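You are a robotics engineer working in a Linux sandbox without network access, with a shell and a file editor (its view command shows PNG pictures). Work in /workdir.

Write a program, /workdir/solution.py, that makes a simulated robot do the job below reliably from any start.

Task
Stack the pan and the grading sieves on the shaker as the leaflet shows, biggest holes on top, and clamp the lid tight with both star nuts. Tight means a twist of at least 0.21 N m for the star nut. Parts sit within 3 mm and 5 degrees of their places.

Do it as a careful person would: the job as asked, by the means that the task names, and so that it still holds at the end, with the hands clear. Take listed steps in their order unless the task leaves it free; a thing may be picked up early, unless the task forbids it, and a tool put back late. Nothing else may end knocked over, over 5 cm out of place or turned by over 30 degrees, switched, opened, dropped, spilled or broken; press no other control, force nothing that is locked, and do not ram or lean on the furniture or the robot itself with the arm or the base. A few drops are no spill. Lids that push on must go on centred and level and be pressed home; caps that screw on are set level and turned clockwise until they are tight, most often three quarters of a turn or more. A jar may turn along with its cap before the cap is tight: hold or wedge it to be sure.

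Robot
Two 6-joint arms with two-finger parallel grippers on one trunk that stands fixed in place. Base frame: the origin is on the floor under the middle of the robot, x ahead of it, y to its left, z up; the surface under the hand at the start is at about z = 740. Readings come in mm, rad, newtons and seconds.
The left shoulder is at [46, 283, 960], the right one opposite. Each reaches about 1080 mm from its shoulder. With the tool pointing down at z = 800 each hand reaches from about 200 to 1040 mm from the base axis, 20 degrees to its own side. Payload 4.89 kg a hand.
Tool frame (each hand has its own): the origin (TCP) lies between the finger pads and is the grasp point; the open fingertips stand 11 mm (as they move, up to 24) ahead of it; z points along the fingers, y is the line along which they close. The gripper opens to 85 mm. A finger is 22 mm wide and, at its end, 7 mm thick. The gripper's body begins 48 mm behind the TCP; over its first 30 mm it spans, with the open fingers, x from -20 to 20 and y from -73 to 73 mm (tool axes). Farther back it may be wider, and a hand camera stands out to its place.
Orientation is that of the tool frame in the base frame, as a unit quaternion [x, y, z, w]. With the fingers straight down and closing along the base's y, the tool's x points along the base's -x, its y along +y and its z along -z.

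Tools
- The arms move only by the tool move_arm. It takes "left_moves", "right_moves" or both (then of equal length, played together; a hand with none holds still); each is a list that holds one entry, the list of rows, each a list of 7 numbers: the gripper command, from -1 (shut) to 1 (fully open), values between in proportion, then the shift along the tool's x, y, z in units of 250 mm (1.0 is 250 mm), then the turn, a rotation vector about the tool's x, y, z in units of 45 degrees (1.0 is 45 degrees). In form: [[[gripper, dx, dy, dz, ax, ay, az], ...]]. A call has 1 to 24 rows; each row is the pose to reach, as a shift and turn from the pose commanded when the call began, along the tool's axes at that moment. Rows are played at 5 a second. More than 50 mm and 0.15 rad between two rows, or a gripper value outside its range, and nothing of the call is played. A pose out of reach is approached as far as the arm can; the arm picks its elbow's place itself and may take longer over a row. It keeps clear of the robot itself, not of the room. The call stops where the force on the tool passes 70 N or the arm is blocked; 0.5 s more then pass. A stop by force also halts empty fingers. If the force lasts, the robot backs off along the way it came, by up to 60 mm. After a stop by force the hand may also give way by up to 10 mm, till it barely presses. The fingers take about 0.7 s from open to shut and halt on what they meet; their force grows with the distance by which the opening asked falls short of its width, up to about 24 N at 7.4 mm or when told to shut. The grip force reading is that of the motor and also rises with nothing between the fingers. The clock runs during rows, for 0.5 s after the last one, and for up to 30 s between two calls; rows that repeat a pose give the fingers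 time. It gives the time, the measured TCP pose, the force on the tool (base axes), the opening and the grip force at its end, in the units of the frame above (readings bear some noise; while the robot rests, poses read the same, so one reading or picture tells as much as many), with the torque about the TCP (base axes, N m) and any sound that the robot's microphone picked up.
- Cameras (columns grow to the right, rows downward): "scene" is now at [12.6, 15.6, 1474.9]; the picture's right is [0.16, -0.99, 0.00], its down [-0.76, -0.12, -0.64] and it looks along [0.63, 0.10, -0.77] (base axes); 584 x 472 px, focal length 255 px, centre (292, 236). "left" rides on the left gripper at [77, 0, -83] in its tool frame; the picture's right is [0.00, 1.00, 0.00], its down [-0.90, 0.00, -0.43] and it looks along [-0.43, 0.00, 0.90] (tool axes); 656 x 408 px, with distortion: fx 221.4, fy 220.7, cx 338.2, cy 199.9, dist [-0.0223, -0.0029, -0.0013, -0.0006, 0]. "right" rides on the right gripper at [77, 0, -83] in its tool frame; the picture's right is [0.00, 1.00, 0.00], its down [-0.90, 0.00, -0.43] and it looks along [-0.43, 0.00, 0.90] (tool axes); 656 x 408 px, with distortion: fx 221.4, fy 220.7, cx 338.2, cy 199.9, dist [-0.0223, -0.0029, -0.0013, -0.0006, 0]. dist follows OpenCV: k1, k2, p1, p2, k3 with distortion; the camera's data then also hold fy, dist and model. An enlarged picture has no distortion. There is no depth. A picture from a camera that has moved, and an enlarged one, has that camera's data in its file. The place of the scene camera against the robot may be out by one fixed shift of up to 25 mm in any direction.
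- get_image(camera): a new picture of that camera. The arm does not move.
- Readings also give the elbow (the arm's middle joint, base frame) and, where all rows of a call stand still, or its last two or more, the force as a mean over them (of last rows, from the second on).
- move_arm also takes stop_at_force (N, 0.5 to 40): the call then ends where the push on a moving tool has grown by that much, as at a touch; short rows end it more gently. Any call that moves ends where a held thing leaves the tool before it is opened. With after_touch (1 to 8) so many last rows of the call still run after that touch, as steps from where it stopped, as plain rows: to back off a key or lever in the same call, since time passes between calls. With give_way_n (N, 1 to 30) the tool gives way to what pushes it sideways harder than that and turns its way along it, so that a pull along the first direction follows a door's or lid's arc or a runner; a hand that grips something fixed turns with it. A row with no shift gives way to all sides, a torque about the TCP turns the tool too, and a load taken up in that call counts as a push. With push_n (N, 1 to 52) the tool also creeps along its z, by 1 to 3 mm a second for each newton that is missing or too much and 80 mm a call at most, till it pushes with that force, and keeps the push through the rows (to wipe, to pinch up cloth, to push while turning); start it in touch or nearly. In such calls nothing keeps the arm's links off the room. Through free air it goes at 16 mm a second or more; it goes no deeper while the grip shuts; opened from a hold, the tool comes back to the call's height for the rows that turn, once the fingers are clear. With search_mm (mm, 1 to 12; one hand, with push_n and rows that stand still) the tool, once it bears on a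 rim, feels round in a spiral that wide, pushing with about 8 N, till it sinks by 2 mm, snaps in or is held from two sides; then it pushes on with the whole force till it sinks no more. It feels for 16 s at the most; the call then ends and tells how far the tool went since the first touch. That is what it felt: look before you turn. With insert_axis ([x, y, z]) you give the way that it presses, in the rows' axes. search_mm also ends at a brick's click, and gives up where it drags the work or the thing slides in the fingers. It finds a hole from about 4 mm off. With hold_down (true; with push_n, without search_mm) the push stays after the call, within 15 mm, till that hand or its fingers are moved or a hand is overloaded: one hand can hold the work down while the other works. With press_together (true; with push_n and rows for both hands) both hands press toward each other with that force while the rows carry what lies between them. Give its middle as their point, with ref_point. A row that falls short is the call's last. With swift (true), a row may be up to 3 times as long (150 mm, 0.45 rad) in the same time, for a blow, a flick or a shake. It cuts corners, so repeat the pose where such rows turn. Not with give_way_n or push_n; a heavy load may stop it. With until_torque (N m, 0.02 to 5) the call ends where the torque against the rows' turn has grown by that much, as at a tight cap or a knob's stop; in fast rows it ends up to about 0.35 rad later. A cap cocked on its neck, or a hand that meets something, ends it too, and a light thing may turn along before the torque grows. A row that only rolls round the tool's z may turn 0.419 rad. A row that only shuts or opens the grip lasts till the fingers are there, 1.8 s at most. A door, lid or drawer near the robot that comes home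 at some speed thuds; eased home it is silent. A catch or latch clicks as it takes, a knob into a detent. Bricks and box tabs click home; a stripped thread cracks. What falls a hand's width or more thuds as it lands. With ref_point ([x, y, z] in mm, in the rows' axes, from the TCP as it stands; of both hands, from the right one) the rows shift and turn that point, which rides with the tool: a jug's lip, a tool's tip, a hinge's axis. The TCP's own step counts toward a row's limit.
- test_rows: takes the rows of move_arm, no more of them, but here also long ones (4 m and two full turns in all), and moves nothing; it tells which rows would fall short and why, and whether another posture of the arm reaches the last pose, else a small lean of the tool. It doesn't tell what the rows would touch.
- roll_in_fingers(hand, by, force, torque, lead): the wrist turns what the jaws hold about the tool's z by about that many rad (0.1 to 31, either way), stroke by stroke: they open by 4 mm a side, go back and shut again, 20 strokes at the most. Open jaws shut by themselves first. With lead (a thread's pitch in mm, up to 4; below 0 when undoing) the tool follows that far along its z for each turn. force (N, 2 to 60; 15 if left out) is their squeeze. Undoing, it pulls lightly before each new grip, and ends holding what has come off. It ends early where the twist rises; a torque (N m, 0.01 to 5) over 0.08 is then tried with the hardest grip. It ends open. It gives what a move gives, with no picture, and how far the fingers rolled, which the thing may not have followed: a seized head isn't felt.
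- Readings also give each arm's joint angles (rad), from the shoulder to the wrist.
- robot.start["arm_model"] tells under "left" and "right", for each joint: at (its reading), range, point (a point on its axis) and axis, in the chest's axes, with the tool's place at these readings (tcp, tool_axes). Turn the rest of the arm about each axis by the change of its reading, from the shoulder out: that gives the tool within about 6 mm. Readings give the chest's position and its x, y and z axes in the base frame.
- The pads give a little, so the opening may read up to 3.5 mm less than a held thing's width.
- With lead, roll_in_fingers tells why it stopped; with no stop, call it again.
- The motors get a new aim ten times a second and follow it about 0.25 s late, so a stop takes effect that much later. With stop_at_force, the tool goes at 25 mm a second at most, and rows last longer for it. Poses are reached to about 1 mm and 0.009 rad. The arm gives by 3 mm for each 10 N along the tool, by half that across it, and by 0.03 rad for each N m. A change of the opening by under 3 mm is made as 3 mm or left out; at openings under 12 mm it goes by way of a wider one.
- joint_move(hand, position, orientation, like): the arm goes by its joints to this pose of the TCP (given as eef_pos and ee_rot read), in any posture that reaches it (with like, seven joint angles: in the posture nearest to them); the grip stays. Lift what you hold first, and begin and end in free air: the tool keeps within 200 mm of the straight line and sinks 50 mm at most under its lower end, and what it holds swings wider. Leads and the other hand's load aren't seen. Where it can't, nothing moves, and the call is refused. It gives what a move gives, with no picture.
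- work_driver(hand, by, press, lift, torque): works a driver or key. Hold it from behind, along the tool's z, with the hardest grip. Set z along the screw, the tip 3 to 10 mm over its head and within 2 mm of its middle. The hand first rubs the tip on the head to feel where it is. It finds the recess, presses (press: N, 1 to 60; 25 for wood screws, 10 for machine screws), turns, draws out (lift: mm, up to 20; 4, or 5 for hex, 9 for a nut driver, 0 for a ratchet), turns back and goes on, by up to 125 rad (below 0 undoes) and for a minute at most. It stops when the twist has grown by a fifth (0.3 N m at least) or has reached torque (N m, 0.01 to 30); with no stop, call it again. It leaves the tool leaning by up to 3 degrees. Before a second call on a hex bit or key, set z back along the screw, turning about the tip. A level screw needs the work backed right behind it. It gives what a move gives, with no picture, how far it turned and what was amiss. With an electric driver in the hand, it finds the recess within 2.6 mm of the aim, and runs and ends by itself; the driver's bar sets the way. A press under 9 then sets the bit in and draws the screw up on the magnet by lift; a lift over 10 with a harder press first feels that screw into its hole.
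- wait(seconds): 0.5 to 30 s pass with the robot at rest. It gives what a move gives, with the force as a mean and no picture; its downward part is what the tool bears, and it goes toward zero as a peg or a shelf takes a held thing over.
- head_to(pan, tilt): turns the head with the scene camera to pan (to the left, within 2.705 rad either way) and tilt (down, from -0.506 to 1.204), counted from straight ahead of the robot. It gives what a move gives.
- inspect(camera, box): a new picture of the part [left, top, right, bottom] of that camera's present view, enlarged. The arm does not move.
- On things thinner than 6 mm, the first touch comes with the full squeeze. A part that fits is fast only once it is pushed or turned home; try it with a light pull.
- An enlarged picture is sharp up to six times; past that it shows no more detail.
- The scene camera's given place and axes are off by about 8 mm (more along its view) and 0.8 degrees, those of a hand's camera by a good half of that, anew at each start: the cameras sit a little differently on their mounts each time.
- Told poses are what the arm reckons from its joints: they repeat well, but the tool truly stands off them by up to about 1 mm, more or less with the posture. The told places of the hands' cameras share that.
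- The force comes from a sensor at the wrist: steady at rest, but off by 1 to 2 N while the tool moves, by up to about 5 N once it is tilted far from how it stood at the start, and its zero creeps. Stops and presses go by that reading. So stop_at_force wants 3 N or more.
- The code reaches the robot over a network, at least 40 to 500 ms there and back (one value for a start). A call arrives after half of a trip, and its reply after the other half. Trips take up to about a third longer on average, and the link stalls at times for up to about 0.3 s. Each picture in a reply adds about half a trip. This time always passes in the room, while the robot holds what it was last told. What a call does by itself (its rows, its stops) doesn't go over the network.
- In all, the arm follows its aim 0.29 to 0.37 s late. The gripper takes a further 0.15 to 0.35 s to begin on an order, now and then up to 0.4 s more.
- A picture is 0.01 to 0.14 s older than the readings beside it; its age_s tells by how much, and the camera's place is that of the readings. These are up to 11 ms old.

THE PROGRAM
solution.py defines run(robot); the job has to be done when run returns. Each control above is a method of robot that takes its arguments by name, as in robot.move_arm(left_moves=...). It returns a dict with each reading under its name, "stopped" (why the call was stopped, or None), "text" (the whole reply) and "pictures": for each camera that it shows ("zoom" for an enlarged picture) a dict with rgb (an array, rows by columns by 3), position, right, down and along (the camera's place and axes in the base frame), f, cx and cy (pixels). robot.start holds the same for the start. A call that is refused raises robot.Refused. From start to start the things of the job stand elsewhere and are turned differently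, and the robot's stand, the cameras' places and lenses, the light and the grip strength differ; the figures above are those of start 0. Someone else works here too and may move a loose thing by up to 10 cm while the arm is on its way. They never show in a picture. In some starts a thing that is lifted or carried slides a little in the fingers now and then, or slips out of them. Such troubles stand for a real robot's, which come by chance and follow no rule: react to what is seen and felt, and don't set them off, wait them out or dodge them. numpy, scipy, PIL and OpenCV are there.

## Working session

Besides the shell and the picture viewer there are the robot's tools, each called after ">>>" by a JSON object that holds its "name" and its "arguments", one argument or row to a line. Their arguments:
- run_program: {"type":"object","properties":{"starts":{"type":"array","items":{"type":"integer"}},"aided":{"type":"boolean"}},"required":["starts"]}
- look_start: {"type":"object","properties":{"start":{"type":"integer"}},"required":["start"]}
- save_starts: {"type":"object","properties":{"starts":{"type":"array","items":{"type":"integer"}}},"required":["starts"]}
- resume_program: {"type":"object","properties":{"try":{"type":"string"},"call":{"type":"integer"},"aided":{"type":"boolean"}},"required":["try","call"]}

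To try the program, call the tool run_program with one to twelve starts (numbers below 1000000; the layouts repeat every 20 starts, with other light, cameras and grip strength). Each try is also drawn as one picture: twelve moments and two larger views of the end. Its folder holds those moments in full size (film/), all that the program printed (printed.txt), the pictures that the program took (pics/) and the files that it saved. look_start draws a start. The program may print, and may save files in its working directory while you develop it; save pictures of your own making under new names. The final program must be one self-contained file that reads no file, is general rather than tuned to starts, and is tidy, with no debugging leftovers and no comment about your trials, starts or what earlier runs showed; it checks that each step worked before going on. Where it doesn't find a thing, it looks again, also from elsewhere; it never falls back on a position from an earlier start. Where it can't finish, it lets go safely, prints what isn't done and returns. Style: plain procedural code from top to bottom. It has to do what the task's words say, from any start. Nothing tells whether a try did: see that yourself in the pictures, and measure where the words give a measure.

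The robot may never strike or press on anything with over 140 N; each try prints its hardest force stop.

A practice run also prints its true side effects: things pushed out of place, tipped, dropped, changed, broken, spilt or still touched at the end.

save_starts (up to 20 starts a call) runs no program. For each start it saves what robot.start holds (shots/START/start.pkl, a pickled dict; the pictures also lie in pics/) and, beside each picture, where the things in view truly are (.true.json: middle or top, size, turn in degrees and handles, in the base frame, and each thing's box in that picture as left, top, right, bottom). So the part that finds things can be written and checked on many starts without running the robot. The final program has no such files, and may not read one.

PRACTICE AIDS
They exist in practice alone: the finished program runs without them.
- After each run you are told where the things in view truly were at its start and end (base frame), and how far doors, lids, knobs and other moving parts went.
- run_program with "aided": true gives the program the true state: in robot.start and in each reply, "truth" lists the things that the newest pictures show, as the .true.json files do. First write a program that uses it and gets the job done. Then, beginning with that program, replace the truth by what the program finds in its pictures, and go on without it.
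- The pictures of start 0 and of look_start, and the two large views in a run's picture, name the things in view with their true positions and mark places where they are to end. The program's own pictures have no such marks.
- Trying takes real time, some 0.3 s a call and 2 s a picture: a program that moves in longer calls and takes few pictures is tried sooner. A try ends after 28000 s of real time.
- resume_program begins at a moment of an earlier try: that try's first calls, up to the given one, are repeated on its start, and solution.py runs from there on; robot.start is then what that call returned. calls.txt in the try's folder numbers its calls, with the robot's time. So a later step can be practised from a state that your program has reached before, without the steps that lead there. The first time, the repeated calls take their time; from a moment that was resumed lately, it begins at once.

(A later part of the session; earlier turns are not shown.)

```bash
cd /workdir && cat src/60_look.py src/70_handle.py
```

```text
# ---------------------------------------------------------------- looking

def take_picture(job, camera, lens, points=None, border=0):
    """A camera's whole picture, or its part around some points enlarged, with a border in mm."""
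    if points is not None:
        pixels, size = project(lens, points), np.array(lens["rgb"].shape[1::-1])
        pad = border * pixels_per_mm(lens, points.mean(0))
        low, high = np.clip(pixels.min(0) - pad, 0, size), np.clip(pixels.max(0) + pad, 0, size)
        if (high - low).min() > 20:
            return job["robot"].inspect(camera=camera, box=[*low.tolist(), *high.tolist()])["pictures"]["zoom"]
    return job["robot"].get_image(camera=camera)["pictures"][camera]


def scene_view(job, points=None, border=0):
    picture = take_picture(job, "scene", job["scene"], points, border)
    return make_view(picture, pose(job["scene shift"]) @ told_camera(picture))


def hand_view(job, arm, points=None, border=0):
    hand = job[arm]
    lens = dict(hand["lens"], camera=tool_of(job, arm) @ hand["mount"] @ hand["correction"])
    picture = take_picture(job, arm, lens, points, border)
    told = pose(-hand["bias"]) @ told_camera(picture)
    return dict(make_view(picture, told @ hand["correction"]), told=told,
                tool=told @ np.linalg.inv(hand["mount"]), width=job["now"][arm + "_width"])


def close_up(job, arm, name, frame, border=12):
    """An enlarged view of a thing that lies at about this pose."""
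    return hand_view(job, arm, placed(frame, outline_of(name, np.array([1.0, 0, 200]))[:, 0]), border)


def go_to_see(job, arm, target, distance, lean, yaw):
    """Point a hand's camera at a target, leaning in from the arm's side, and more so if need be."""
    out = unit((target - shoulder_of(arm)) * (1, 1, 0))
    eye = job[arm]["mount"][:3, 3]
    for more in range(0, 40, 6):
        turn = np.cross(out, (0, 0, 1)) * (lean + more) * DEG
        tool = (spun(pose(target, turn), np.arctan2(out[1], out[0]) + yaw * DEG) @ DOWN
                @ pose(-eye - distance * np.array([-0.2, 0, 0.98])))
        if clearance(job, arm, tool, 30) > 1.5 * MARGIN and posture(arm, tool)["spare"] > 10:
            return travel(job, arm, tool, 30)
    return False


# ---------------------------------------------------------------- the shaker and the cameras' mounts
# Views of the seat ring: distance, lean and yaw in degrees, and whether to picture the table too.

RING_VIEWS = ((400, 20, 0, False), (220, 45, -30, False), (260, 30, -100, False),
              (350, -5, -30, True), (260, 30, 70, False), (360, 0, 150, True))


def find_shaker(job):
    """Rough place of the shaker from the head's camera, which is turned about if it does not show."""
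    pan, tilt = job["now"]["head pan, tilt"]
    for turn in (0, 0.5, -0.5):
        if turn:
            job["now"] = job["robot"].head_to(pan=pan + turn, tilt=tilt)
            job["scene"] = scene_view(job)
        spots = spot(job["scene"], "shaker", (700, 0, TABLE_Z), 600)
        if spots and spots[0][0] > 0.15:
            job["shaker"] = pose(spots[0][1] + (0, 0, DECK_HEIGHT))
            return
    raise RuntimeError("the shaker is not in sight")


def ring_edges(job, view):
    """Points on the seat ring with their edges and normals in a view, or None if it does not show."""
    spots = spot(view, "shaker", job["shaker"][:3, 3] - (0, 0, DECK_HEIGHT), 66)
    if not spots:
        return None
    guess = pose(spots[0][1] + (0, 0, DECK_HEIGHT))
    ring, quality = fit_thing(view, "shaker", guess, (2, 2, 10, 0.015, 0.015, 0.01), line_of_sight(view, guess))
    if quality < 0.55:
        return None
    shown = unhidden(view, outline_of("shaker", relative(ring, view["camera"])[:3, 3]), ring)
    pixels, normals = drawn(view, shown, ring)
    edges, found = nearest_edges(view, pixels, normals, 2.5)
    return {"view": view, "ring": ring, "points": shown[found, 0], "edges": edges[found], "normals": normals[found]}


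def deck_yaw(views, middle):
    """The turn at which the deck's four sides lie best on edges of the views."""
    sides = np.stack([rectangle(np.add(DECK_HALF, more), -1, 100) for more in np.arange(-3, 3.1, 0.25)])
    best = 0.0
    for reach, count, blur in ((90 * DEG, 121, 3.0), (2 * DEG, 81, 1.5)):
        yaws, score = best + np.linspace(-reach, reach, count), 0
        for view in views:
            pixels, normals = drawn(view, sides.reshape(-1, 2, 3), spun(pose(middle), yaws))
            field = sample(edge_field(view, blur), pixels)
            match = edge_match(field, normals) * np.sqrt(field[..., 2])
            score += match.reshape(count, len(sides), 4, -1).mean(3).max(1).sum(1)
        best = yaws[score.argmax()]
    return best


def calibrate(job, arm):
    """Find how the hand's camera sits and where the shaker stands, from views of the seat ring."""
    hand, sights, overviews = job[arm], [], []
    for distance, lean, yaw, overview in RING_VIEWS:
        if go_to_see(job, arm, job["shaker"][:3, 3], distance, lean, ARMS[arm] * yaw):
            sight = ring_edges(job, close_up(job, arm, "shaker", job["shaker"], 35 if sights else 60))
            if sight:
                sights.append(dict(sight, tool=tool_of(job, arm)))
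                job["shaker"][:2, 3] = sight["ring"][:2, 3]
            if overview:
                overviews.append(hand_view(job, arm))
    if len(sights) < 3:
        raise RuntimeError(f"the {arm} hand cannot see the shaker's seat")

    tools, told = np.stack([s["tool"] for s in sights]), np.stack([s["view"]["told"] for s in sights])

    def told_misfit(x):
        gaps = placed(tools, [x[:3]])[:, 0] + x[3:] - told[:, :3, 3]
        return np.concatenate([gaps.ravel(), 0.15 * x[3:]])

    eye, hand["bias"] = least_squares(told_misfit, np.zeros(6)).x.reshape(2, 3)
    hand["mount"] = pose(eye, Rotation.from_matrix(relative(tools, told)[:, :3, :3]).mean().as_rotvec())

    def ring_misfit(x):
        gaps = [x[:3] * 0.1, x[3:6] * 60]
        for sight in sights:
            view = sight["view"]
            view["camera"] = pose(-hand["bias"]) @ view["told"] @ pose(x[:3], x[3:6])
            across = ((project(view, sight["points"] + x[6:]) - sight["edges"]) * sight["normals"]).sum(1)
            gaps.append(across / pixels_per_mm(view, x[6:]))
        return np.concatenate(gaps)

    x = least_squares(ring_misfit, np.concatenate([np.zeros(6), job["shaker"][:3, 3]]),
                      x_scale=np.repeat((1, 0.003, 1), 3), loss="soft_l1", f_scale=0.5).x
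    hand["correction"] = pose(x[:3], x[3:6])
    hand["shaker"] = spun(pose(x[6:]), deck_yaw([sight["view"] for sight in sights], x[6:]))
    job["shaker"] = hand["shaker"].copy()
    for view in overviews:
        view["camera"] = pose(-hand["bias"]) @ view["told"] @ hand["correction"]
    return overviews


# ---------------------------------------------------------------- finding the parts

def table_under(job, place):
    return np.array([place[0], place[1], job["shaker"][2, 3] - DECK_HEIGHT])


def on_stack(job, frame):
    place = relative(job["shaker"], frame)[:3, 3]
    return length(place[:2]) < 45 and place[2] > -20


def assign(job, sightings, least):
    """Give each thing the best of its sightings (score, name, place) that is free; gives their names.

    Big things choose before the nuts, and things that lie where they lay before those that do not.
    """
    things = job["things"]

    def rank(sighting):
        score, name, place = sighting
        stays = name in things and length(place - things[name][:3, 3]) < 25
        return score + 0.3 * stays + 2 * (name not in NUTS)

    open_names = {name for _, name, _ in sightings}
    taken = {name: frame[:3, 3] for name, frame in things.items()
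             if name not in open_names and name not in job["done"]}
    seen = []
    for score, name, place in sorted(sightings, key=rank, reverse=True):
        crowded = any(length((place - at)[:2]) < (28 if other in NUTS else 55) for other, at in taken.items())
        if score > least and name not in seen and not crowded:
            things[name] = spun(pose(place), yaw_of(things.get(name, pose())))
            taken[name] = place
            seen.append(name)
    for name in open_names.intersection(things).difference(seen):
        if any(length(things[name][:3, 3] - at) < 25 for at in taken.values()):
            del things[name]
    return seen


def sightings_in(job, views, names, middle, reach):
    return [(score * (1.2 if "tool" in view else 1), name, place) for view in views for name in names
            for score, place in spot(view, name, middle, reach)
            if "nut" in name or np.abs(relative(job["shaker"], pose(place))[:2, 3]).max() > 80]


def scene_views(job):
    """Enlarged views of the table to the left and to the right of the shaker, with both arms parked."""
    for arm in ARMS:
        park(job, arm)
    middle = table_under(job, job["shaker"][:3, 3])
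    return [scene_view(job, middle[None] + (-80, side * 250, 0), 330) for side in (1, -1)]


def survey(job):
    """Locate the shaker with both hands and note where the parts lie."""
    find_shaker(job)
    rough = job["shaker"][:3, 3].copy()
    scenes = scene_views(job)
    overviews = calibrate(job, "left") + calibrate(job, "right")
    job["scene shift"] = (job["shaker"][:3, 3] - rough) * (1, 1, 0)
    for view in scenes + [job["scene"]]:
        view["camera"] = pose(job["scene shift"]) @ view["camera"]
    middle = table_under(job, job["shaker"][:3, 3] - (40, 0, 0))
    assign(job, sightings_in(job, scenes, PARTS, middle, 540) + sightings_in(job, overviews, PARTS, middle, 330), 0.3)
    job["first places"] = np.array([frame[:3, 3] for frame in job["things"].values()] + [middle])


def fit_toppled(view, foot):
    """Pose of a nut that lies on its side or upside down near the level pose foot, and the fit's quality."""
    turns = [(np.pi / 2, yaw * DEG) for yaw in range(0, 360, 15)] + [(np.pi, 0)]
    shifts = pose([(x, y, 0) for x in range(-14, 15, 2) for y in range(-14, 15, 2) if x * x + y * y < 220])
    field, ranked = edge_field(view, max(1.5, round(0.8 * pixels_per_mm(view, foot[:3, 3]), 1))), []
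    for frame in [resting(spun(foot, yaw), tilt, spin * DEG) for tilt, yaw in turns for spin in (0, 20, 40)]:
        pixels, normals = drawn(view, nut_contour(relative(frame, view["camera"])[:3, 3]), shifts @ frame)
        score = edge_match(sample(field, pixels), normals).mean(1)
        ranked.append((score.max(), shifts[score.argmax()] @ frame))
    fits = []
    for _, frame in sorted(ranked, key=lambda entry: -entry[0])[:4]:
        for spread in ((1.5, 1.5, 2, 0.2, 0.2, 0.2), (0.5, 0.5, 2, 0.05, 0.05, 0.05)):
            pivot = line_of_sight(view, frame @ pose((0, 0, STAR_MIDDLE)))
            frame, quality = fit_thing(view, "toppled nut", frame, spread, pivot)
        fits.append((frame, quality * (tilt_of(frame) > 50 * DEG)))
    frame, quality = max(fits, key=lambda fit: fit[1])
    floats, sight = (footing(NUTS[0], frame) - foot)[2, 3], line_of_sight(view, frame)[:3, 2]
    return pose(-sight * floats / sight[2] * (abs(floats) < 7)) @ frame, quality


def fit_lying(view, name, guess):
    """Pose of a thing that was spotted at guess: as guessed if that fits, else at any height and lean."""
    if name == "lid":
        turned = spun(guess, np.arange(0, 180, 2) * DEG)
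        pixels, normals = drawn(view, rectangle(BAR_HALF, BAR_TOP, 4), turned)
        guess = turned[edge_match(sample(edge_field(view, 5), pixels), normals).mean(1).argmax()]
    spin = 0.3 if name in NUTS else 0.06
    best = fit_thing(view, name, guess, (3, 3, 0.7, 0.005, 0.005, spin))
    for lift, wide in ((0, (5, 5, 12, 0.12, 0.12, spin)), (15, (8, 8, 20, 0.3, 0.3, 0.3))):
        if best[1] < 0.7:
            frame = pose(lift * line_of_sight(view, guess)[:3, 2]) @ guess
            for spread in (wide, (1, 1, 3, 0.04, 0.04, 0.04)):
                frame, quality = fit_thing(view, name, frame, spread, line_of_sight(view, frame @ pose((0, 0, 20))))
            edge_on = tilt_of(relative(frame, line_of_sight(view, frame))) > 62 * DEG
            if quality > best[1] + 0.12 and tilt_of(frame) < 50 * DEG and not edge_on:
                best = frame, quality
    if name in NUTS:
        frame, quality = fit_toppled(view, guess)
        if quality > min(best[1] + 0.1, 0.68 if tilt_of(frame) > 150 * DEG else 1):
            best = frame, quality
    return best


def guesses_for(job, view, name, middle, reach):
    """Where a view seems to show a thing, on the table or on top of something: (score, pose), best first."""
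    table, last = table_under(job, middle), footing(name, job["things"].get(name, pose()))
    stack = DECK_HEIGHT + STACK_STEP * min(len(job["done"]), len(STACK) - 1) + DISC_TOP
    guesses = [(0.5, last)] if last[2, 3] > table[2] + 5 else []
    for height in (0, DECK_HEIGHT if name in NUTS else SIEVE_HEIGHT, stack):
        for score, place in spot(view, "toppled nut" if name in NUTS else name, table + (0, 0, height), reach):
            if not height:
                guesses.append((score + 0.3 * (length(place - last[:3, 3]) < 25), pose(place)))
            elif block_gaps(job, place, name, place[2] - 12) < (12 if name in NUTS else 45):
                guesses.append((0.7 * score, pose(place)))
    return sorted([guess for guess in guesses if has_room(job, name, guess[1])], key=lambda guess: -guess[0])


def has_room(job, name, frame):
    """No thing lies inside the shaker or the stack, and no nut where the other one is."""
    place, things = footing(name, frame)[:3, 3], job["things"]
    twins = [footing(other, things[other]) for other in things if {name, other} == set(NUTS)]
    built = {**job, "things": {other: things[other] for other in job["done"]}, "fetching at": place[0]}
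    return block_gaps(built, place) > -11 and all(length(twin[:3, 3] - place) > 22 for twin in twins)


def locate(job, arm, name, middle, reach):
    """Enlarge what may be the thing until its outline fits, and note its neighbours; tells whether it did."""
    things, view = job["things"], hand_view(job, arm)
    for score, guess in guesses_for(job, view, name, middle, reach)[:4]:
        frame, quality = fit_lying(close_up(job, arm, name, guess, 45 if name == "lid" else 20), name, guess)
        if (quality > 0.6 - 0.16 * min(score, 1) and has_room(job, name, frame)
                and (PARTS[name] is not SIEVE or on_stack(job, frame) or ring_name(view, frame[:3, 3]) == name)):
            things[name] = frame
            near = {other: at[:3, 3] for other, at in things.items()
                    if other != name and other not in job["done"] and length((at - frame)[:3, 3]) < 220}
            assign(job, [(score, other, place) for other, at in near.items()
                         for score, place in spot(view, other, table_under(job, at), 135)], 0.4)
            return True
    return False


def look_over(job, name, target):
    """Look for a thing from high over a place, with the hand of that side if it gets there."""
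< truncated lines 291-297 >
...me, last=None):
    """Look for a missing thing around its last place, where the head sees something like it, then all over."""
    middle = table_under(job, job["shaker"][:3, 3])
    if last is not None and look_over(job, name, table_under(job, last)):
        return
    hints = sightings_in(job, scene_views(job), ["toppled nut" if name in NUTS else name], middle, 700)
    targets = [place for score, _, place in sorted(hints, key=lambda hint: -hint[0])
               if score > 0.25 and has_room(job, name, pose(place))][:2]
    targets += [middle + (ahead, side * aside, 0) for side in (1, -1)
                for ahead, aside in ((-220, 130), (70, 120), (0, 380))]
    if not any(look_over(job, name, target) for target in targets):
        job["things"].pop(name, None)
        raise RuntimeError(f"the {name} cannot be found")


# ---------------------------------------------------------------- picking and placing

def seats_of(job, arm, name):
    """The poses in which a part may be put on."""
    shaker, turns = job[arm]["shaker"], np.pi / 2 + np.linspace(0, 2 * np.pi, PARTS[name]["spins"], endpoint=False)
    if name in STACK:
        return spun(raised(shaker, STACK_STEP * STACK.index(name)), turns)
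    taken = [np.sign(relative(shaker, job["things"][nut])[1, 3]) for nut in NUTS if nut in job["done"]]
    return np.concatenate([spun(raised(post_tip(shaker, post), -NUT_LEAD_IN), turns)
                           for post, side in POSTS.items() if side not in taken])


def way_in(job, name, seats):
    """A part comes in level from the shaker's front, since the posts stand close on both sides."""
    over = raised(seats, PARTS[name]["engages"] + (22 if PARTS[name] is SIEVE else 14))
    return pose(-job["shaker"][:3, 0] * (60 if name in NUTS else 125)) @ over, over


def strain(job, arm, tools, name, bottom):
    """Cost of handling a part whose underside is at bottom: it grows near obstacles and at full stretch."""
    gaps = clearance(job, arm, tools, PARTS[name]["opening"], without=name, floor=bottom + 10)
    cost = 200 * ramp(gaps, 5, 0) + 70 * ramp(gaps, 15, 0) ** 2 + 25 * ramp(gaps, 35, 0)
    return np.where(gaps > 0, cost + 35 * ramp(posture(arm, tools)["spare"], 60, 0) ** 2, np.inf)


def best_seat(job, arm, name, in_hand, start):
    """The seat that is easiest to reach with a part held so, and its cost, for each station in start."""
    seats = seats_of(job, arm, name)
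    tools = np.stack([*np.linspace(*way_in(job, name, seats), 8), seats]) @ np.linalg.inv(in_hand)
    costs = strain(job, arm, tools, name, seats[0, 2, 3]).max(0)
    if name in NUTS:
        turning = posture(arm, spun(pose(seats[:, :3, 3] + NUT["grip"]), yaw_of(tools[-1] @ DOWN)) @ DOWN)
        awkward = (turning["spare"] < 2) | (np.abs(turning["roll"]) > 155 * DEG)
        costs[awkward | (tilt_of(tools[0] @ DOWN) > 10 * DEG)] = np.inf
    costs = costs + rows_between(start[..., None, :], station_of(arm, tools[0]))
    return seats[costs.argmin(-1)], costs.min(-1)


def leaned(pads, lean):
    """The tool pose that has its pads at the pose pads, leaned about the line along which they close."""
    return pads @ pose(turn=(0, lean, 0)) @ pose((0, 0, -PAD_DEPTH))


def lifting_strain(job, arm, tools, name, bottom):
    return strain(job, arm, np.stack([raised(tools, height) for height in (0, 35, 70)]), name, bottom).max(0)


def effort(job, arm, tools):
    """Cost of getting to grasps, the more so where they have failed before."""
    stations = station_of(arm, tools)
    way = rows_between(station_of(arm, raised(tool_of(job, arm), -70)), stations)
    failed = sum(rows_between(station_of(arm, miss), stations) < 1.2 for miss in job["misses"])
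    return 1.2 * way + 12 * job[arm]["parked"] + 150 * failed


def righting_grasp(job, name):
    """A toppled nut is taken across its star, with the hand leaned toward its top as far as there is room.

    Where no finger fits beside the star, it is taken by its two ends.
    """
    frame = job["things"][name]
    foot, choices = footing(name, frame), [(np.inf, None, None)]
    turned = spun(foot, np.arctan2(frame[1, 2], frame[0, 2]) + np.arange(24) * 15 * DEG) @ DOWN
    for lean in np.array([1, -1, 0.8, -0.8, 0.5, -0.5, 0.25, -0.25, 0]) * LEAN_LIMIT:
        tools = leaned(raised(turned, max(star_height(tilt_of(frame)), 10 + 7 * np.sin(abs(lean)))), lean)
        in_hand = DOWN @ relative(tools, frame)
        for arm in ARMS:
            cost = lifting_strain(job, arm, tools, name, foot[2, 3]) + effort(job, arm, tools) + 150 * tilt_of(in_hand)
            endwise = np.abs(in_hand[:, 1, 2])
            cost += np.select([endwise < 0.2, endwise > 0.98], [0, 20], np.inf)
            choices.append((cost.min(), arm, tools[cost.argmin()]))
    return min(choices, key=lambda choice: choice[0])


def best_grasp(job, name):
    """Cost, arm and tool pose of the best way to take a thing: upright and fit for its seat if that can be."""
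    part, frame = PARTS[name], job["things"][name]
    if toppled(name, frame):
        return righting_grasp(job, name)
    turned = spun(frame, np.linspace(0, 2 * np.pi, part["spins"], endpoint=False))
    choices = [(np.inf, None, None)]
    for lean in np.array([0, 8, -8, 15, -15, 23, -23, 32, -32, 42, -42]) * DEG:
        for flip in (0, np.pi) if part is SIEVE else (0,):
            grip = leaned(spun(raised(pose(part["grip"]), 9 * np.sin(abs(lean)) - PAD_DEPTH), flip) @ DOWN, lean)
            tools = turned @ grip
            for arm in ARMS:
                cost = lifting_strain(job, arm, tools, name, frame[2, 3])
                if np.isfinite(cost).any():
                    cost += np.minimum(best_seat(job, arm, name, np.linalg.inv(grip), station_of(arm, tools))[1], 350)
                    cost += effort(job, arm, tools) + (40 + 60 * abs(lean)) * (lean != 0)
                    choices.append((cost.min(), arm, tools[cost.argmin()]))
        if min(choice[0] for choice in choices) < 90:
            break
    return min(choices, key=lambda choice: choice[0])


def holds(job, arm):
    low, high = PARTS[job[arm]["held"]["name"]]["widths"]
    return low < job["now"][arm + "_width"] < high and "left the tool" not in (job["now"]["stopped"] or "")


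def let_go(job, arm, rise=50):
    """Open the fingers, note where the part was left and draw the hand off it."""
    held, tool = job[arm]["held"], tool_of(job, arm)
    part = PARTS[held["name"]]
    job["things"][held["name"]], job[arm]["held"] = tool @ held["pose"], None
    set_fingers(job, arm, part["opening"] - 4)
    draw_up(job, arm, rise)


def draw_up(job, arm, rise):
    """Raise the tool; at the end of its reach it leans toward the shoulder as it goes."""
    tool = raised(tool_of(job, arm), rise)
    straight(job, arm, within_reach(arm, tool))


def within_reach(arm, tool):
    """The tool pose, leaned toward the arm's shoulder as far as it takes to reach it."""
    axis = unit(np.cross(tool[:3, 3] - shoulder_of(arm), (0, 0, 1)))
    tools = pose(tool[:3, 3], np.outer(np.arange(30) * DEG, axis)) @ pose(-tool[:3, 3]) @ tool
    return tools[(posture(arm, tools)["spare"] > 3).argmax()]


def pick(job, name):
    """Take a thing up, looking again until it lies where the hand is; gives the arm that holds it."""
    if name not in job["things"]:
        search(job, name)
    for _ in range(12):
        last = footing(name, job["things"][name])[:3, 3]
        job["fetching at"] = last[0]
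        _, arm, grasp = best_grasp(job, name)
        if arm is None:
            search(job, name, last)
        elif not (travel(job, arm, raised(grasp, 70), PARTS[name]["opening"]) and locate(job, arm, name, last, 135)):
            job["misses"].append(grasp)
            search(job, name, last)
        else:
            _, best_arm, grasp = best_grasp(job, name)
            if best_arm == arm:
                off = station_of(arm, raised(grasp, 70)) - station_of(arm, tool_of(job, arm))
                if length(off[:3]) < 30 and length(off[3:]) < 35 * DEG:
                    if take(job, arm, name, grasp):
                        return arm
                    job["misses"].append(grasp)
    raise RuntimeError(f"no hand can take the {name} where it lies")


def take(job, arm, name, grasp):
    """Go down gently around a thing, shut the fingers and lift it; tells whether it came along."""
    if not (straight(job, arm, raised(grasp, 38 if name == "lid" else 30))
            and straight(job, arm, grasp, step=5, stop_at_force=5)):
        if length(relative(tool_of(job, arm), grasp)[:3, 3]) > 4:
            straight(job, arm, raised(grasp, 70))
            return False
    set_fingers(job, arm, 0)
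    job[arm]["held"] = {"name": name, "pose": relative(grasp, job["things"].pop(name))}
    if not holds(job, arm):
        let_go(job, arm, 70)
        return False
    straight(job, arm, raised(grasp, 70), step=20)
    return True


def check_hold(job, arm):
    """Measure how the part sits in the fingers now; tells whether it is still there."""
    held = job[arm]["held"]
    if not holds(job, arm):
        return False
    view = close_up(job, arm, held["name"], tool_of(job, arm) @ held["pose"])
    fits = []
    for scale in (1, 2.5):
        spread = np.multiply(PARTS[held["name"]]["slides"], scale)
        fits.append(fit_thing(view, held["name"], view["tool"] @ held["pose"], spread, view["tool"] @ pose((0, 0, 15))))
        if fits[-1][1] > 0.65:
            break
    frame, quality = max(fits, key=lambda fit: fit[1])
    if quality > 0.4:
        held["pose"] = relative(view["tool"], frame)
    return quality > 0.4


def tool_for(job, arm, frame):
    """The tool pose that brings the held part to a pose."""
    return frame @ np.linalg.inv(job[arm]["held"]["pose"])


def height_over(job, arm, frame):
    return (tool_of(job, arm) @ job[arm]["held"]["pose"])[2, 3] - frame[2, 3]


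def rest_pose(held):
    """How a held part is stood on the table, and the tool pose from which it can be taken on from there.

    A toppled nut is turned toward upright by quarter turns, as far as the hand can lean.
    """
    askew = tilt_of(DOWN @ held["pose"])
    if held["name"] not in NUTS or askew <= LEAN_LIMIT:
        return pose(), np.linalg.inv(held["pose"])
    quarters = np.ceil((askew - LEAN_LIMIT - 12 * DEG) / (np.pi / 2))
    rests = resting(pose(), max(quarters * np.pi / 2, askew - LEAN_LIMIT), np.arange(360) * DEG)
    tools = rests @ np.linalg.inv(held["pose"])
    best = (tilt_of(tools @ DOWN) + 3 * np.abs(tools[:, 2, 1])).argmin()
    again = leaned(raised(DOWN, STAR_RADIUS), LEAN_LIMIT) if quarters == 1 else tools[best]
    return rests[best], again


def set_aside(job, arm):
    """Put the held part down on a free spot among the parts' first places that both hands reach."""
    held, first = job[arm]["held"], job["first places"]
    name, (rest, again) = held["name"], rest_pose(held)
    spots = (first[:, None] + np.linspace(0, 0.5, 4)[:, None, None, None] * (first - first[:, None])).reshape(-1, 3)
    spots[:, 2] = table = job[arm]["shaker"][2, 3] - DECK_HEIGHT
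    room = block_gaps(job, spots, floor=table + 5) - max(block[0] + block[2] for block in PARTS[name]["blocks"])
    far = np.max([length((spots - shoulder_of(side))[:, :2]) for side in ARMS], 0)
    merit = (np.minimum(room, 70) - 0.5 * np.maximum(far - 780, 0) - 0.03 * length(spots - tool_of(job, arm)[:3, 3])
             - 0.2 * np.maximum(spots[:, 0] - job["shaker"][0, 3] + 120, 0))
    for index in [index for index in np.argsort(-merit) if room[index] > 15][:80]:
        feet = spun(pose(spots[index]), np.arange(24) * 15 * DEG)
        tools = tool_for(job, arm, feet @ rest)
        cost = np.maximum(*(lifting_strain(job, arm, poses, name, table) for poses in (tools, feet @ again)))
        cost += rows_between(station_of(arm, tool_of(job, arm)), station_of(arm, tools))
        frame = feet[cost.argmin()] @ rest
        if np.isfinite(cost.min()) and travel(job, arm, tool_for(job, arm, raised(frame, 70))):
            if not toppled(name, DOWN @ held["pose"]):
                check_hold(job, arm)
            if straight(job, arm, tool_for(job, arm, raised(frame, 15))):
                straight(job, arm, tool_for(job, arm, raised(frame, -2)), step=3, stop_at_force=4)
            if holds(job, arm):
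                let_go(job, arm, 70)
            return
        if not holds(job, arm):
            return
    raise RuntimeError(f"there is no free spot for the {name}")


def aim_at_post(job, arm, seat):
    """A nut's seat, moved to where the camera now sees the post's tip."""
    tip = raised(seat, NUT_LEAD_IN)
    found, quality = fit_thing(close_up(job, arm, "post", tip, 16), "post", tip, (0.8, 0.8, 0, 0, 0, 0))
    return raised(found, -NUT_LEAD_IN) if quality > 0.6 and length((found - tip)[:3, 3]) < 2.5 else seat


def lower_in(job, arm, name, seat):
    """Lower the held part into its seat; tells whether it went home.

    Pressing on a part that catches would rock the stack, so it is lifted and tried a little to one side.
    """
    over = way_in(job, name, seat)[1]
    if not (straight(job, arm, tool_for(job, arm, over), step=30) and check_hold(job, arm)):
        return False
    for tries, (x, y) in enumerate(AIMS):
        aim = pose((x, y, 0)) @ seat
        ready = raised(aim, PARTS[name]["engages"] + 4)
        if not straight(job, arm, tool_for(job, arm, ready), step=5, stop_at_force=5):
            break
        straight(job, arm, tool_for(job, arm, raised(aim, -1)), step=1.2, stop_at_force=3)
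        check_hold(job, arm)
        if not holds(job, arm):
            return False
        if height_over(job, arm, seat) < 1.8 + 0.12 * tries:
            return True
        straight(job, arm, raised(tool_of(job, arm), -height_over(job, arm, ready)), step=5)
    straight(job, arm, raised(tool_of(job, arm), -height_over(job, arm, over)), step=10)
    return False


def put_down(job, arm):
    """Set the held part aside, or find where it fell if it has slipped out."""
    name = job[arm]["held"]["name"]
    if holds(job, arm):
        set_aside(job, arm)
    if job[arm]["held"]:
        let_go(job, arm, 60)
        below = table_under(job, job["things"][name][:3, 3])
        job["things"][name] = pose(below)
        if not locate(job, arm, name, below, 400):
            search(job, name, below)


def bring_in(job, name):
    """Fetch a part and lower it in; gives the arm and the seat in which it holds the part, or None for that."""
    arm = pick(job, name)
    seat, cost = best_seat(job, arm, name, job[arm]["held"]["pose"], station_of(arm, tool_of(job, arm)))
    if (np.isfinite(cost) and holds(job, arm)
            and travel(job, arm, tool_for(job, arm, way_in(job, name, seat)[0])) and check_hold(job, arm)):
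        if name in NUTS:
            seat = aim_at_post(job, arm, seat)
        if lower_in(job, arm, name, seat):
            return arm, seat
    put_down(job, arm)
    return arm, None
```

```bash
cd /workdir && cat src/75_stack.py src/80_nuts.py src/90_run.py
```

```text
# ---------------------------------------------------------------- the stack

def free_nuts(job):
    """A nut that the finished stack would shut in is moved to a free spot beforehand."""
    for name in NUTS:
        if name in job["things"]:
            job["fetching at"] = job["things"][name][0, 3]
            later = dict(job, things={name: job["things"][name], "lid": seats_of(job, "left", "lid")[0]})
            if best_grasp(later, name)[0] > best_grasp(job, name)[0] + 100:
                put_down(job, pick(job, name))


def sits_right(job, arm, name):
    """Look at the stack's top part from where the hand is and, if it seems wrong, from elsewhere."""
    seat, fits = seats_of(job, arm, name)[0], []
    for yaw in (None, 0, -100):
        if yaw is not None:
            go_to_see(job, arm, raised(seat, 30)[:3, 3], 260, 10, ARMS[arm] * yaw)
        elif length(relative(seat, tool_of(job, arm))[:2, 3]) > 70:
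            continue
        last = job["things"][name]
        view = close_up(job, arm, name, last, 20)
        for guess, spread in ((seat, (1, 1, 1.5, 0.012, 0.012, 0.02)), (last, (1.5, 1.5, 2.5, 0.04, 0.04, 0.04)),
                              (last, (7, 7, 7, 0.15, 0.15, 0.1))):
            fits.append(fit_thing(view, name, guess, spread))
            if fits[-1][1] > 0.7:
                break
        job["things"][name], quality = max(fits, key=lambda fit: fit[1])
        off = relative(seat, job["things"][name])
        if quality > 0.45 and length(off[:2, 3]) < 2.7 and abs(off[2, 3]) < 2.7 and tilt_of(off) < 2 * DEG:
            return True
        fits = [(frame, quality - 0.15) for frame, quality in fits]
    return False


def stack_up(job):
    """Put on part after part. Whatever does not sit right is taken off again, down to a part that does."""
    done = job["done"]
    for _ in range(4 * len(STACK)):
        name = STACK[len(done)]
        arm, seat = bring_in(job, name)
        if seat is not None:
            let_go(job, arm, 45)
        for _ in range(2 * len(STACK)):
            if on_stack(job, job["things"][name]):
                done.append(name)
            if not done or sits_right(job, arm, done[-1]):
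                break
            name = done.pop()
            arm = pick(job, name)
            put_down(job, arm)
        if len(done) == len(STACK):
            return
    raise RuntimeError(f"the {STACK[len(done)]} does not go into its place")


# ---------------------------------------------------------------- the star nuts

STROKE = 300 * DEG


def roll_rows(angle, width, lead=0.0, rest=0):
    """Rows that roll the tool about its z, clockwise from above, advancing by lead for each turn."""
    angles = np.linspace(0, angle, int(abs(angle) / ROW_ROLL) + 2)[1:]
    rows = np.zeros((len(angles), 7))
    rows[:, 0], rows[:, 3], rows[:, 6] = width / 42.5 - 1, angles / (2 * np.pi) * lead / 250, angles / (45 * DEG)
    return np.vstack([rows] + rest * [rows[-1]])


def roll_of(job, arm):
    return posture(arm, tool_of(job, arm))["roll"]


def nut_grip(job, arm, name):
    """The upright tool pose around a nut on its post, with the wrist rolled as it is now."""
    return spun(pose(job["things"][name][:3, 3] + NUT["grip"]), yaw_of(tool_of(job, arm) @ DOWN)) @ DOWN


def regrip(job, arm, name):
    """Open, wind the wrist back and shut on the nut again; gives the torque read with open fingers."""
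    back = roll_rows(-STROKE / 2 - roll_of(job, arm), NUT["opening"], rest=1)
    send_rows(job, arm, np.vstack([roll_rows(0, NUT["opening"]), back]))
    off = (nut_grip(job, arm, name) - tool_of(job, arm))[:3, 3]
    if length(off * (1, 1, 0.5)) > 1.2:
        straight(job, arm, nut_grip(job, arm, name))
    zero = job["now"][arm + "_ft_torque"][2]
    set_fingers(job, arm, 0)
    if not NUT["widths"][0] < job["now"][arm + "_width"] < NUT["widths"][1]:
        raise RuntimeError(f"the {name} is not on its post")
    return zero


def turn_nut(job, arm, name, angle, **options):
    """Turn the gripped nut down its thread; tells whether it went all the way."""
    before = roll_of(job, arm)
    whole = send_rows(job, arm, roll_rows(angle, 0, THREAD_PITCH, rest=2), **options)
    job["things"][name] = raised(job["things"][name], (before - roll_of(job, arm)) / (2 * np.pi) * THREAD_PITCH)
    return whole


def start_thread(job, arm, name):
    """Turn the nut under a light push until a light pull no longer lifts it."""
    seat, pull = job["things"][name], np.outer((0.5, 1, 1), (0, 0, -4))
    for _ in range(4):
        job["things"][name] = seat
        regrip(job, arm, name)
        turn_nut(job, arm, name, STROKE, push_n=3)
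        before = tool_of(job, arm)
        send(job, arm, pose(pull), 0)
        rise = (tool_of(job, arm) - before)[2, 3]
        send(job, arm, pose(-pull), 0)
        if rise < 2:
            return
    raise RuntimeError(f"the {name}'s thread does not take")


def run_down(job, arm, name, lowest):
    """Spin the nut down until it is snug or its underside is at the height lowest."""
    for _ in range(12):
        angle = (job["things"][name][2, 3] - lowest) / THREAD_PITCH * 2 * np.pi
        if angle < 0.5:
            return
        regrip(job, arm, name)
        if not turn_nut(job, arm, name, min(angle, STROKE), until_torque=SNUG):
            return


def tighten(job, arm, name):
    """Turn the nut on step by step, reading the twist at rest; gives the highest twist that it held.

    The fingers ride over the lobes of a tight nut, so that the twist rises and falls.
    """
    place, twists = job["things"][name], []
    for _ in range(6):
        zero = regrip(job, arm, name)
        for _ in range(30):
            step = 0.8 if len(twists) > 2 and max(twists[-3:]) < 0.6 * SNUG else 0.2
            if roll_of(job, arm) + step > STROKE / 2:
                break
            turn_nut(job, arm, name, step)
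            twists.append(job["now"][arm + "_ft_torque"][2] - zero)
            if twists[-1] >= TIGHTEN_TO or sum(twist > TIGHT + 0.03 for twist in twists) > 11:
                job["things"][name] = place
                return max(twists)
    return max(twists)


def leave_nut(job, arm, name):
    """Take the hand off a nut and look how far over the lid's bar it stands; gives that gap."""
    set_fingers(job, arm, NUT["opening"])
    draw_up(job, arm, 45)
    guess = job["things"][name]
    frame, quality = fit_thing(close_up(job, arm, name, guess), name, guess, (0.6, 0.6, 4, 0.01, 0.01, 0.3))
    if quality > 0.5:
        job["things"][name] = raised(guess, (frame - guess)[2, 3])
    return job["things"][name][2, 3] - bar_height(job, arm)


def go_to_nut(job, arm, name):
    """Put the open fingers around a nut on its post, with the wrist wound back."""
    grip = nut_grip(job, arm, name)
    grip = spun(grip, -STROKE / 2 - posture(arm, grip)["roll"])
    if not (travel(job, arm, within_reach(arm, raised(grip, 45)), NUT["opening"])
            and straight(job, arm, within_reach(arm, raised(grip, 22)))
            and straight(job, arm, grip, step=5, stop_at_force=8)):
        raise RuntimeError(f"the hand cannot get to the {name} on its post")


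def bar_height(job, arm):
    return job[arm]["shaker"][2, 3] + STACK_STEP * STACK.index("lid") + BAR_TOP


def put_on_post(job, name):
    """Stand a nut on a free post, with the open fingers left around it; gives the arm."""
    for _ in range(14):
        arm, seat = bring_in(job, name)
        if seat is not None:
            job["things"][name], job[arm]["held"] = seat, None
            set_fingers(job, arm, NUT["opening"])
            straight(job, arm, nut_grip(job, arm, name))
            return arm
    raise RuntimeError(f"the {name} does not go onto its post")


def clamp(job):
    """Screw both nuts down. The first stops just short of the lid, as one nut alone would tip it."""
    arms = {}
    for name in NUTS:
        arm = arms[name] = put_on_post(job, name)
        start_thread(job, arm, name)
        job["done"].append(name)
        if name == NUTS[0]:
            run_down(job, arm, name, bar_height(job, arm) + 1.0)
        else:
            run_down(job, arm, name, bar_height(job, arm) - 1.0)
            tighten(job, arm, name)
        leave_nut(job, arm, name)
    for name in NUTS:
        go_to_nut(job, arms[name], name)
        twist = tighten(job, arms[name], name)
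        if leave_nut(job, arms[name], name) > 4:
            raise RuntimeError(f"the {name} sticks above the lid")
        job["twists"][name] = twist


# ---------------------------------------------------------------- the job

def new_job(robot):
    scene = robot.start["pictures"]["scene"]
    job = {"robot": robot, "now": robot.start, "scene": make_view(scene, told_camera(scene)),
           "scene shift": np.zeros(3), "things": {}, "fetching at": 0, "misses": [],
           "done": [], "twists": {}}
    for arm in ARMS:
        picture = robot.start["pictures"][arm]
        job[arm] = {"lens": make_view(picture, None), "mount": relative(tool_of(job, arm), told_camera(picture)),
                    "bias": np.zeros(3), "correction": pose(), "width": 85.0, "held": None, "parked": False}
    return job


def stand_clear(job):
    """Put down what is still held, open the fingers and take both hands away."""
    for arm in ARMS:
        if job[arm]["held"]:
            set_aside(job, arm)
        if job[arm]["width"] < 1:
            set_fingers(job, arm, NUT["opening"])
            draw_up(job, arm, 45)
        park(job, arm)


def run(robot):
    job = new_job(robot)
    try:
        survey(job)
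        free_nuts(job)
        stack_up(job)
        clamp(job)
    except (RuntimeError, robot.Refused) as trouble:
        print("Stopped:", trouble)
    try:
        if "shaker" in job:
            stand_clear(job)
    except (RuntimeError, robot.Refused) as trouble:
        print("The hands are not clear:", trouble)
    for name in PARTS:
        twist = job["twists"].get(name, 0)
        if name not in job["done"]:
            print(f"Not done: the {name} is not in its place.")
        elif name in NUTS:
            print(f"The {name} holds {twist:.2f} N m." if twist >= TIGHT else f"Not done: the {name} is not tight.")
```

>>> {"name": "resume_program", "arguments": {
  "try": "021_start58",
  "call": 192,
  "aided": true
}}

```text
start 58: the program ran to its end; ended at 563 s after 60 calls; force stops 0; side effects: grade nut is still touched; picture: runs/025_start58/film.png
truly, at the start (base frame, mm): catch pan middle [684.0, -277.0, 757.0], turned -82.0 degrees; grading sieve middle [784.0, 294.0, 757.0], turned 90.0 degrees; grading sieve middle [545.0, -124.0, 757.0], turned -13.0 degrees; grading sieve middle [600.0, 469.0, 757.0], turned -169.0 degrees; grading sieve middle [831.0, -172.0, 757.0], turned -117.0 degrees; grading sieve middle [552.0, 212.0, 757.0], turned 46.0 degrees; clamp lid middle [810.0, 456.0, 760.0], turned -154.0 degrees; star nut middle [860.0, -30.0, 750.0], turned 0.0 degrees; star nut middle [598.0, 33.0, 750.0], turned -53.0 degrees
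truly, at the end (base frame, mm): catch pan middle [721.0, 90.0, 801.0], turned -27.0 degrees; grading sieve middle [720.0, 90.0, 829.0], turned 79.0 degrees; grading sieve middle [720.0, 89.0, 857.0], turned 18.0 degrees; grading sieve middle [720.0, 89.0, 885.0], turned 129.0 degrees; grading sieve middle [720.0, 88.0, 913.0], turned -101.0 degrees; grading sieve middle [720.0, 89.0, 941.0], turned 16.0 degrees; clamp lid middle [720.0, 89.0, 973.0], turned -90.0 degrees; star nut middle [91.0, -44.0, 154.0], turned -36.0 degrees; star nut middle [598.0, 33.0, 750.0], turned -53.0 degrees
Stopped: the first nut cannot be found
Not done: the first nut is not in its place.
Not done: the second nut is not in its place.
real 264 s, cpu 91 s
```

```bash
cd /workdir && sed -n 288,300p src/60_look.py; cat dev/x_slipped.py dev/x_resume.py | cut -c1-200 | head -80; ls runs/021_start63 runs/021_start63/pics | head -60; cat dev/nutmap.py; cat dev/mock3.py
```

```text
def look_over(job, name, target):
    """Look for a thing from high over a place, with the hand of that side if it gets there."""
    for arm in sorted(ARMS, key=lambda arm: ARMS[arm] * (job["shaker"][1, 3] - target[1])):
        if go_to_see(job, arm, target, 400, 0, ARMS[arm] * 140):
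            return locate(job, arm, name, target, 400)
    return False


def search(job, name, last=None):
    """Look for a missing thing around its last place, where the head sees something like it, then all over."""
    middle = table_under(job, job["shaker"][:3, 3])
    if last is not None and look_over(job, name, table_under(job, last)):

def stack_up(job):
    job["things"]["second nut"] = pose((598, 33, 740)); job["left"]["parked"] = True
    job["right"]["held"] = {"name": "first nut", "pose": DOWN @ pose((0, 0, -27))}
    put_down(job, "right")
def clamp(job): put_on_post(job, "first nut")

_C = {'left': [[-0.4, 0.2, 0.2], [-1.6, 2.4, -2.5], [4.9, -3.9, -1.0], [719.7, 89.3, 784.2], 0.0], 'right': [[0.3, -1.0, 0.3], [4.5, 1.7, -3.0], [-5.5, 1.1, -4.9], [720.3, 89.4, 784.1], 0.0]}
def survey(job):
    for arm, (b, t, r, s, y) in _C.items():
        h = job[arm]; h["bias"] = np.array(b); h["correction"] = pose(t, np.array(r) / 1000); h["shaker"] = spun(pose(s), y * DEG)
        h["mount"] = relative(tool_of(job, arm), pose(-h["bias"]) @ tool_of(job, arm) @ h["mount"]); h["width"] = job["now"][arm + "_width"]
    job["shaker"] = h["shaker"].copy()
    for n in STACK: job["things"][n] = seats_of(job, "left", n)[0]; job["done"].append(n)
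    job["first places"] = table_under(job, job["shaker"][:3, 3]) + np.array([(-40, -360, 0), (-170, -200, 0), (-170, 120, 0), (-120, 380, 0), (60, 200, 0), (110, -260, 0)])
def free_nuts(job): pass
def stack_up(job): pass
_run2 = run
def run(robot):
    s = robot.wait(seconds=0.5); s["pictures"] = {c: robot.get_image(camera=c)["pictures"][c] for c in ("scene", "left", "right")}
    robot.start.clear(); robot.start.update(s); _run2(robot)
runs/021_start63:
calls.txt
film
film.png
pics
printed.txt
solution.py

runs/021_start63/pics:
000_left.json
000_left.png
000_right.json
000_right.png
000_scene.json
000_scene.png
004_zoom.json
004_zoom.png
005_zoom.json
005_zoom.png
007_zoom.json
007_zoom.png
010_zoom.json
010_zoom.png
012_zoom.json
012_zoom.png
015_zoom.json
015_zoom.png
016_left.json
016_left.png
018_zoom.json
018_zoom.png
021_zoom.json
021_zoom.png
022_left.json
022_left.png
026_zoom.json
026_zoom.png
029_zoom.json
029_zoom.png
031_zoom.json
031_zoom.png
034_zoom.json
034_zoom.png
035_right.json
035_right.png
037_zoom.json
037_zoom.png
040_zoom.json
040_zoom.png
041_right.json
041_right.png
044_right.json
044_right.png
045_zoom.json
045_zoom.png
052_zoom.json
052_zoom.png
055_zoom.json
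055_zoom.png
059_zoom.json
from mock import *
st=pickle.load(open('/workdir/shots/0/start.pkl','rb'))
cols=[]
for sh in eval(sys.argv[1]):
    rb=Rb(st); job=new_job(rb); job['shaker']=pose((*sh,784))
    for a in ARMS: job[a]['shaker']=job['shaker']; park(job,a)
    rows=[str(sh).ljust(21)]
    for x in range(240,-1,-20):
        r=''
        for y in range(200,-201,-20):
            if corner_gap(abs(x)-67,abs(y)-100)<18: r+='#'; continue
            job['fetching at']=sh[0]+x; n={'first nut':pose((sh[0]+x,sh[1]+y,740))}
            job['things']=dict(n,lid=seats_of(job,'left','lid')[0])
            if best_grasp(job,'first nut')[1]: r+='.'; continue
            job['things']=n; r+='s' if best_grasp(job,'first nut')[1] else 'X'
        rows.append(r)
    cols.append(rows)
for l in zip(*cols): print('   '.join(l))
"""Planning on made-up layouts."""
import mock, re
from mock import *
SHK={int(l.split()[0]):np.array(re.search(r'\[(.*?)\]',l)[1].split(),float) for f in('/tmp/m1','/tmp/m2') for l in open(f) if l[0].isdigit()}
REL=np.array([[np.subtract(t['centre'][:2],sh) for t in truth(s)[:9]] for s,sh in SHK.items()])
real=mock.truth
def layout(seed):
    rng=np.random.default_rng(seed); s=int(rng.choice(list(SHK))); sh=SHK[s]; out=[]; rad=[52]*6+[87,16,16]
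    for k in range(9):
        while True:
            p=REL[rng.integers(len(REL)),k]+rng.normal(size=2)*45
            if corner_gap(abs(p[0])-67,abs(p[1])-(92 if k>6 else 110))>rad[k]+8 and p[0]+rad[k]<260 and (p+sh)[0]<1030 and all(length(p-q)>rad[k]+r+12 for q,r in zip(out,rad)): break
        out.append(p)
    return s,[{'centre':(*(p+sh),0),'yaw':rng.uniform(-180,180)} for p in out],out
import io,contextlib
for seed in range(int(sys.argv[1]),int(sys.argv[2])):
    s,T,out=layout(seed); mock.truth=lambda s:T; b=io.StringIO()
    with contextlib.redirect_stdout(b): trial(s)
    o=b.getvalue(); bad='Stopped' in o or 'clear' in o or "('reach" in o
    print(seed,'BAD' if bad else 'ok',o.split('\n')[0] if bad else '',o.strip().split('\n')[-1],np.round(out).astype(int).tolist() if bad else '',flush=True)
```

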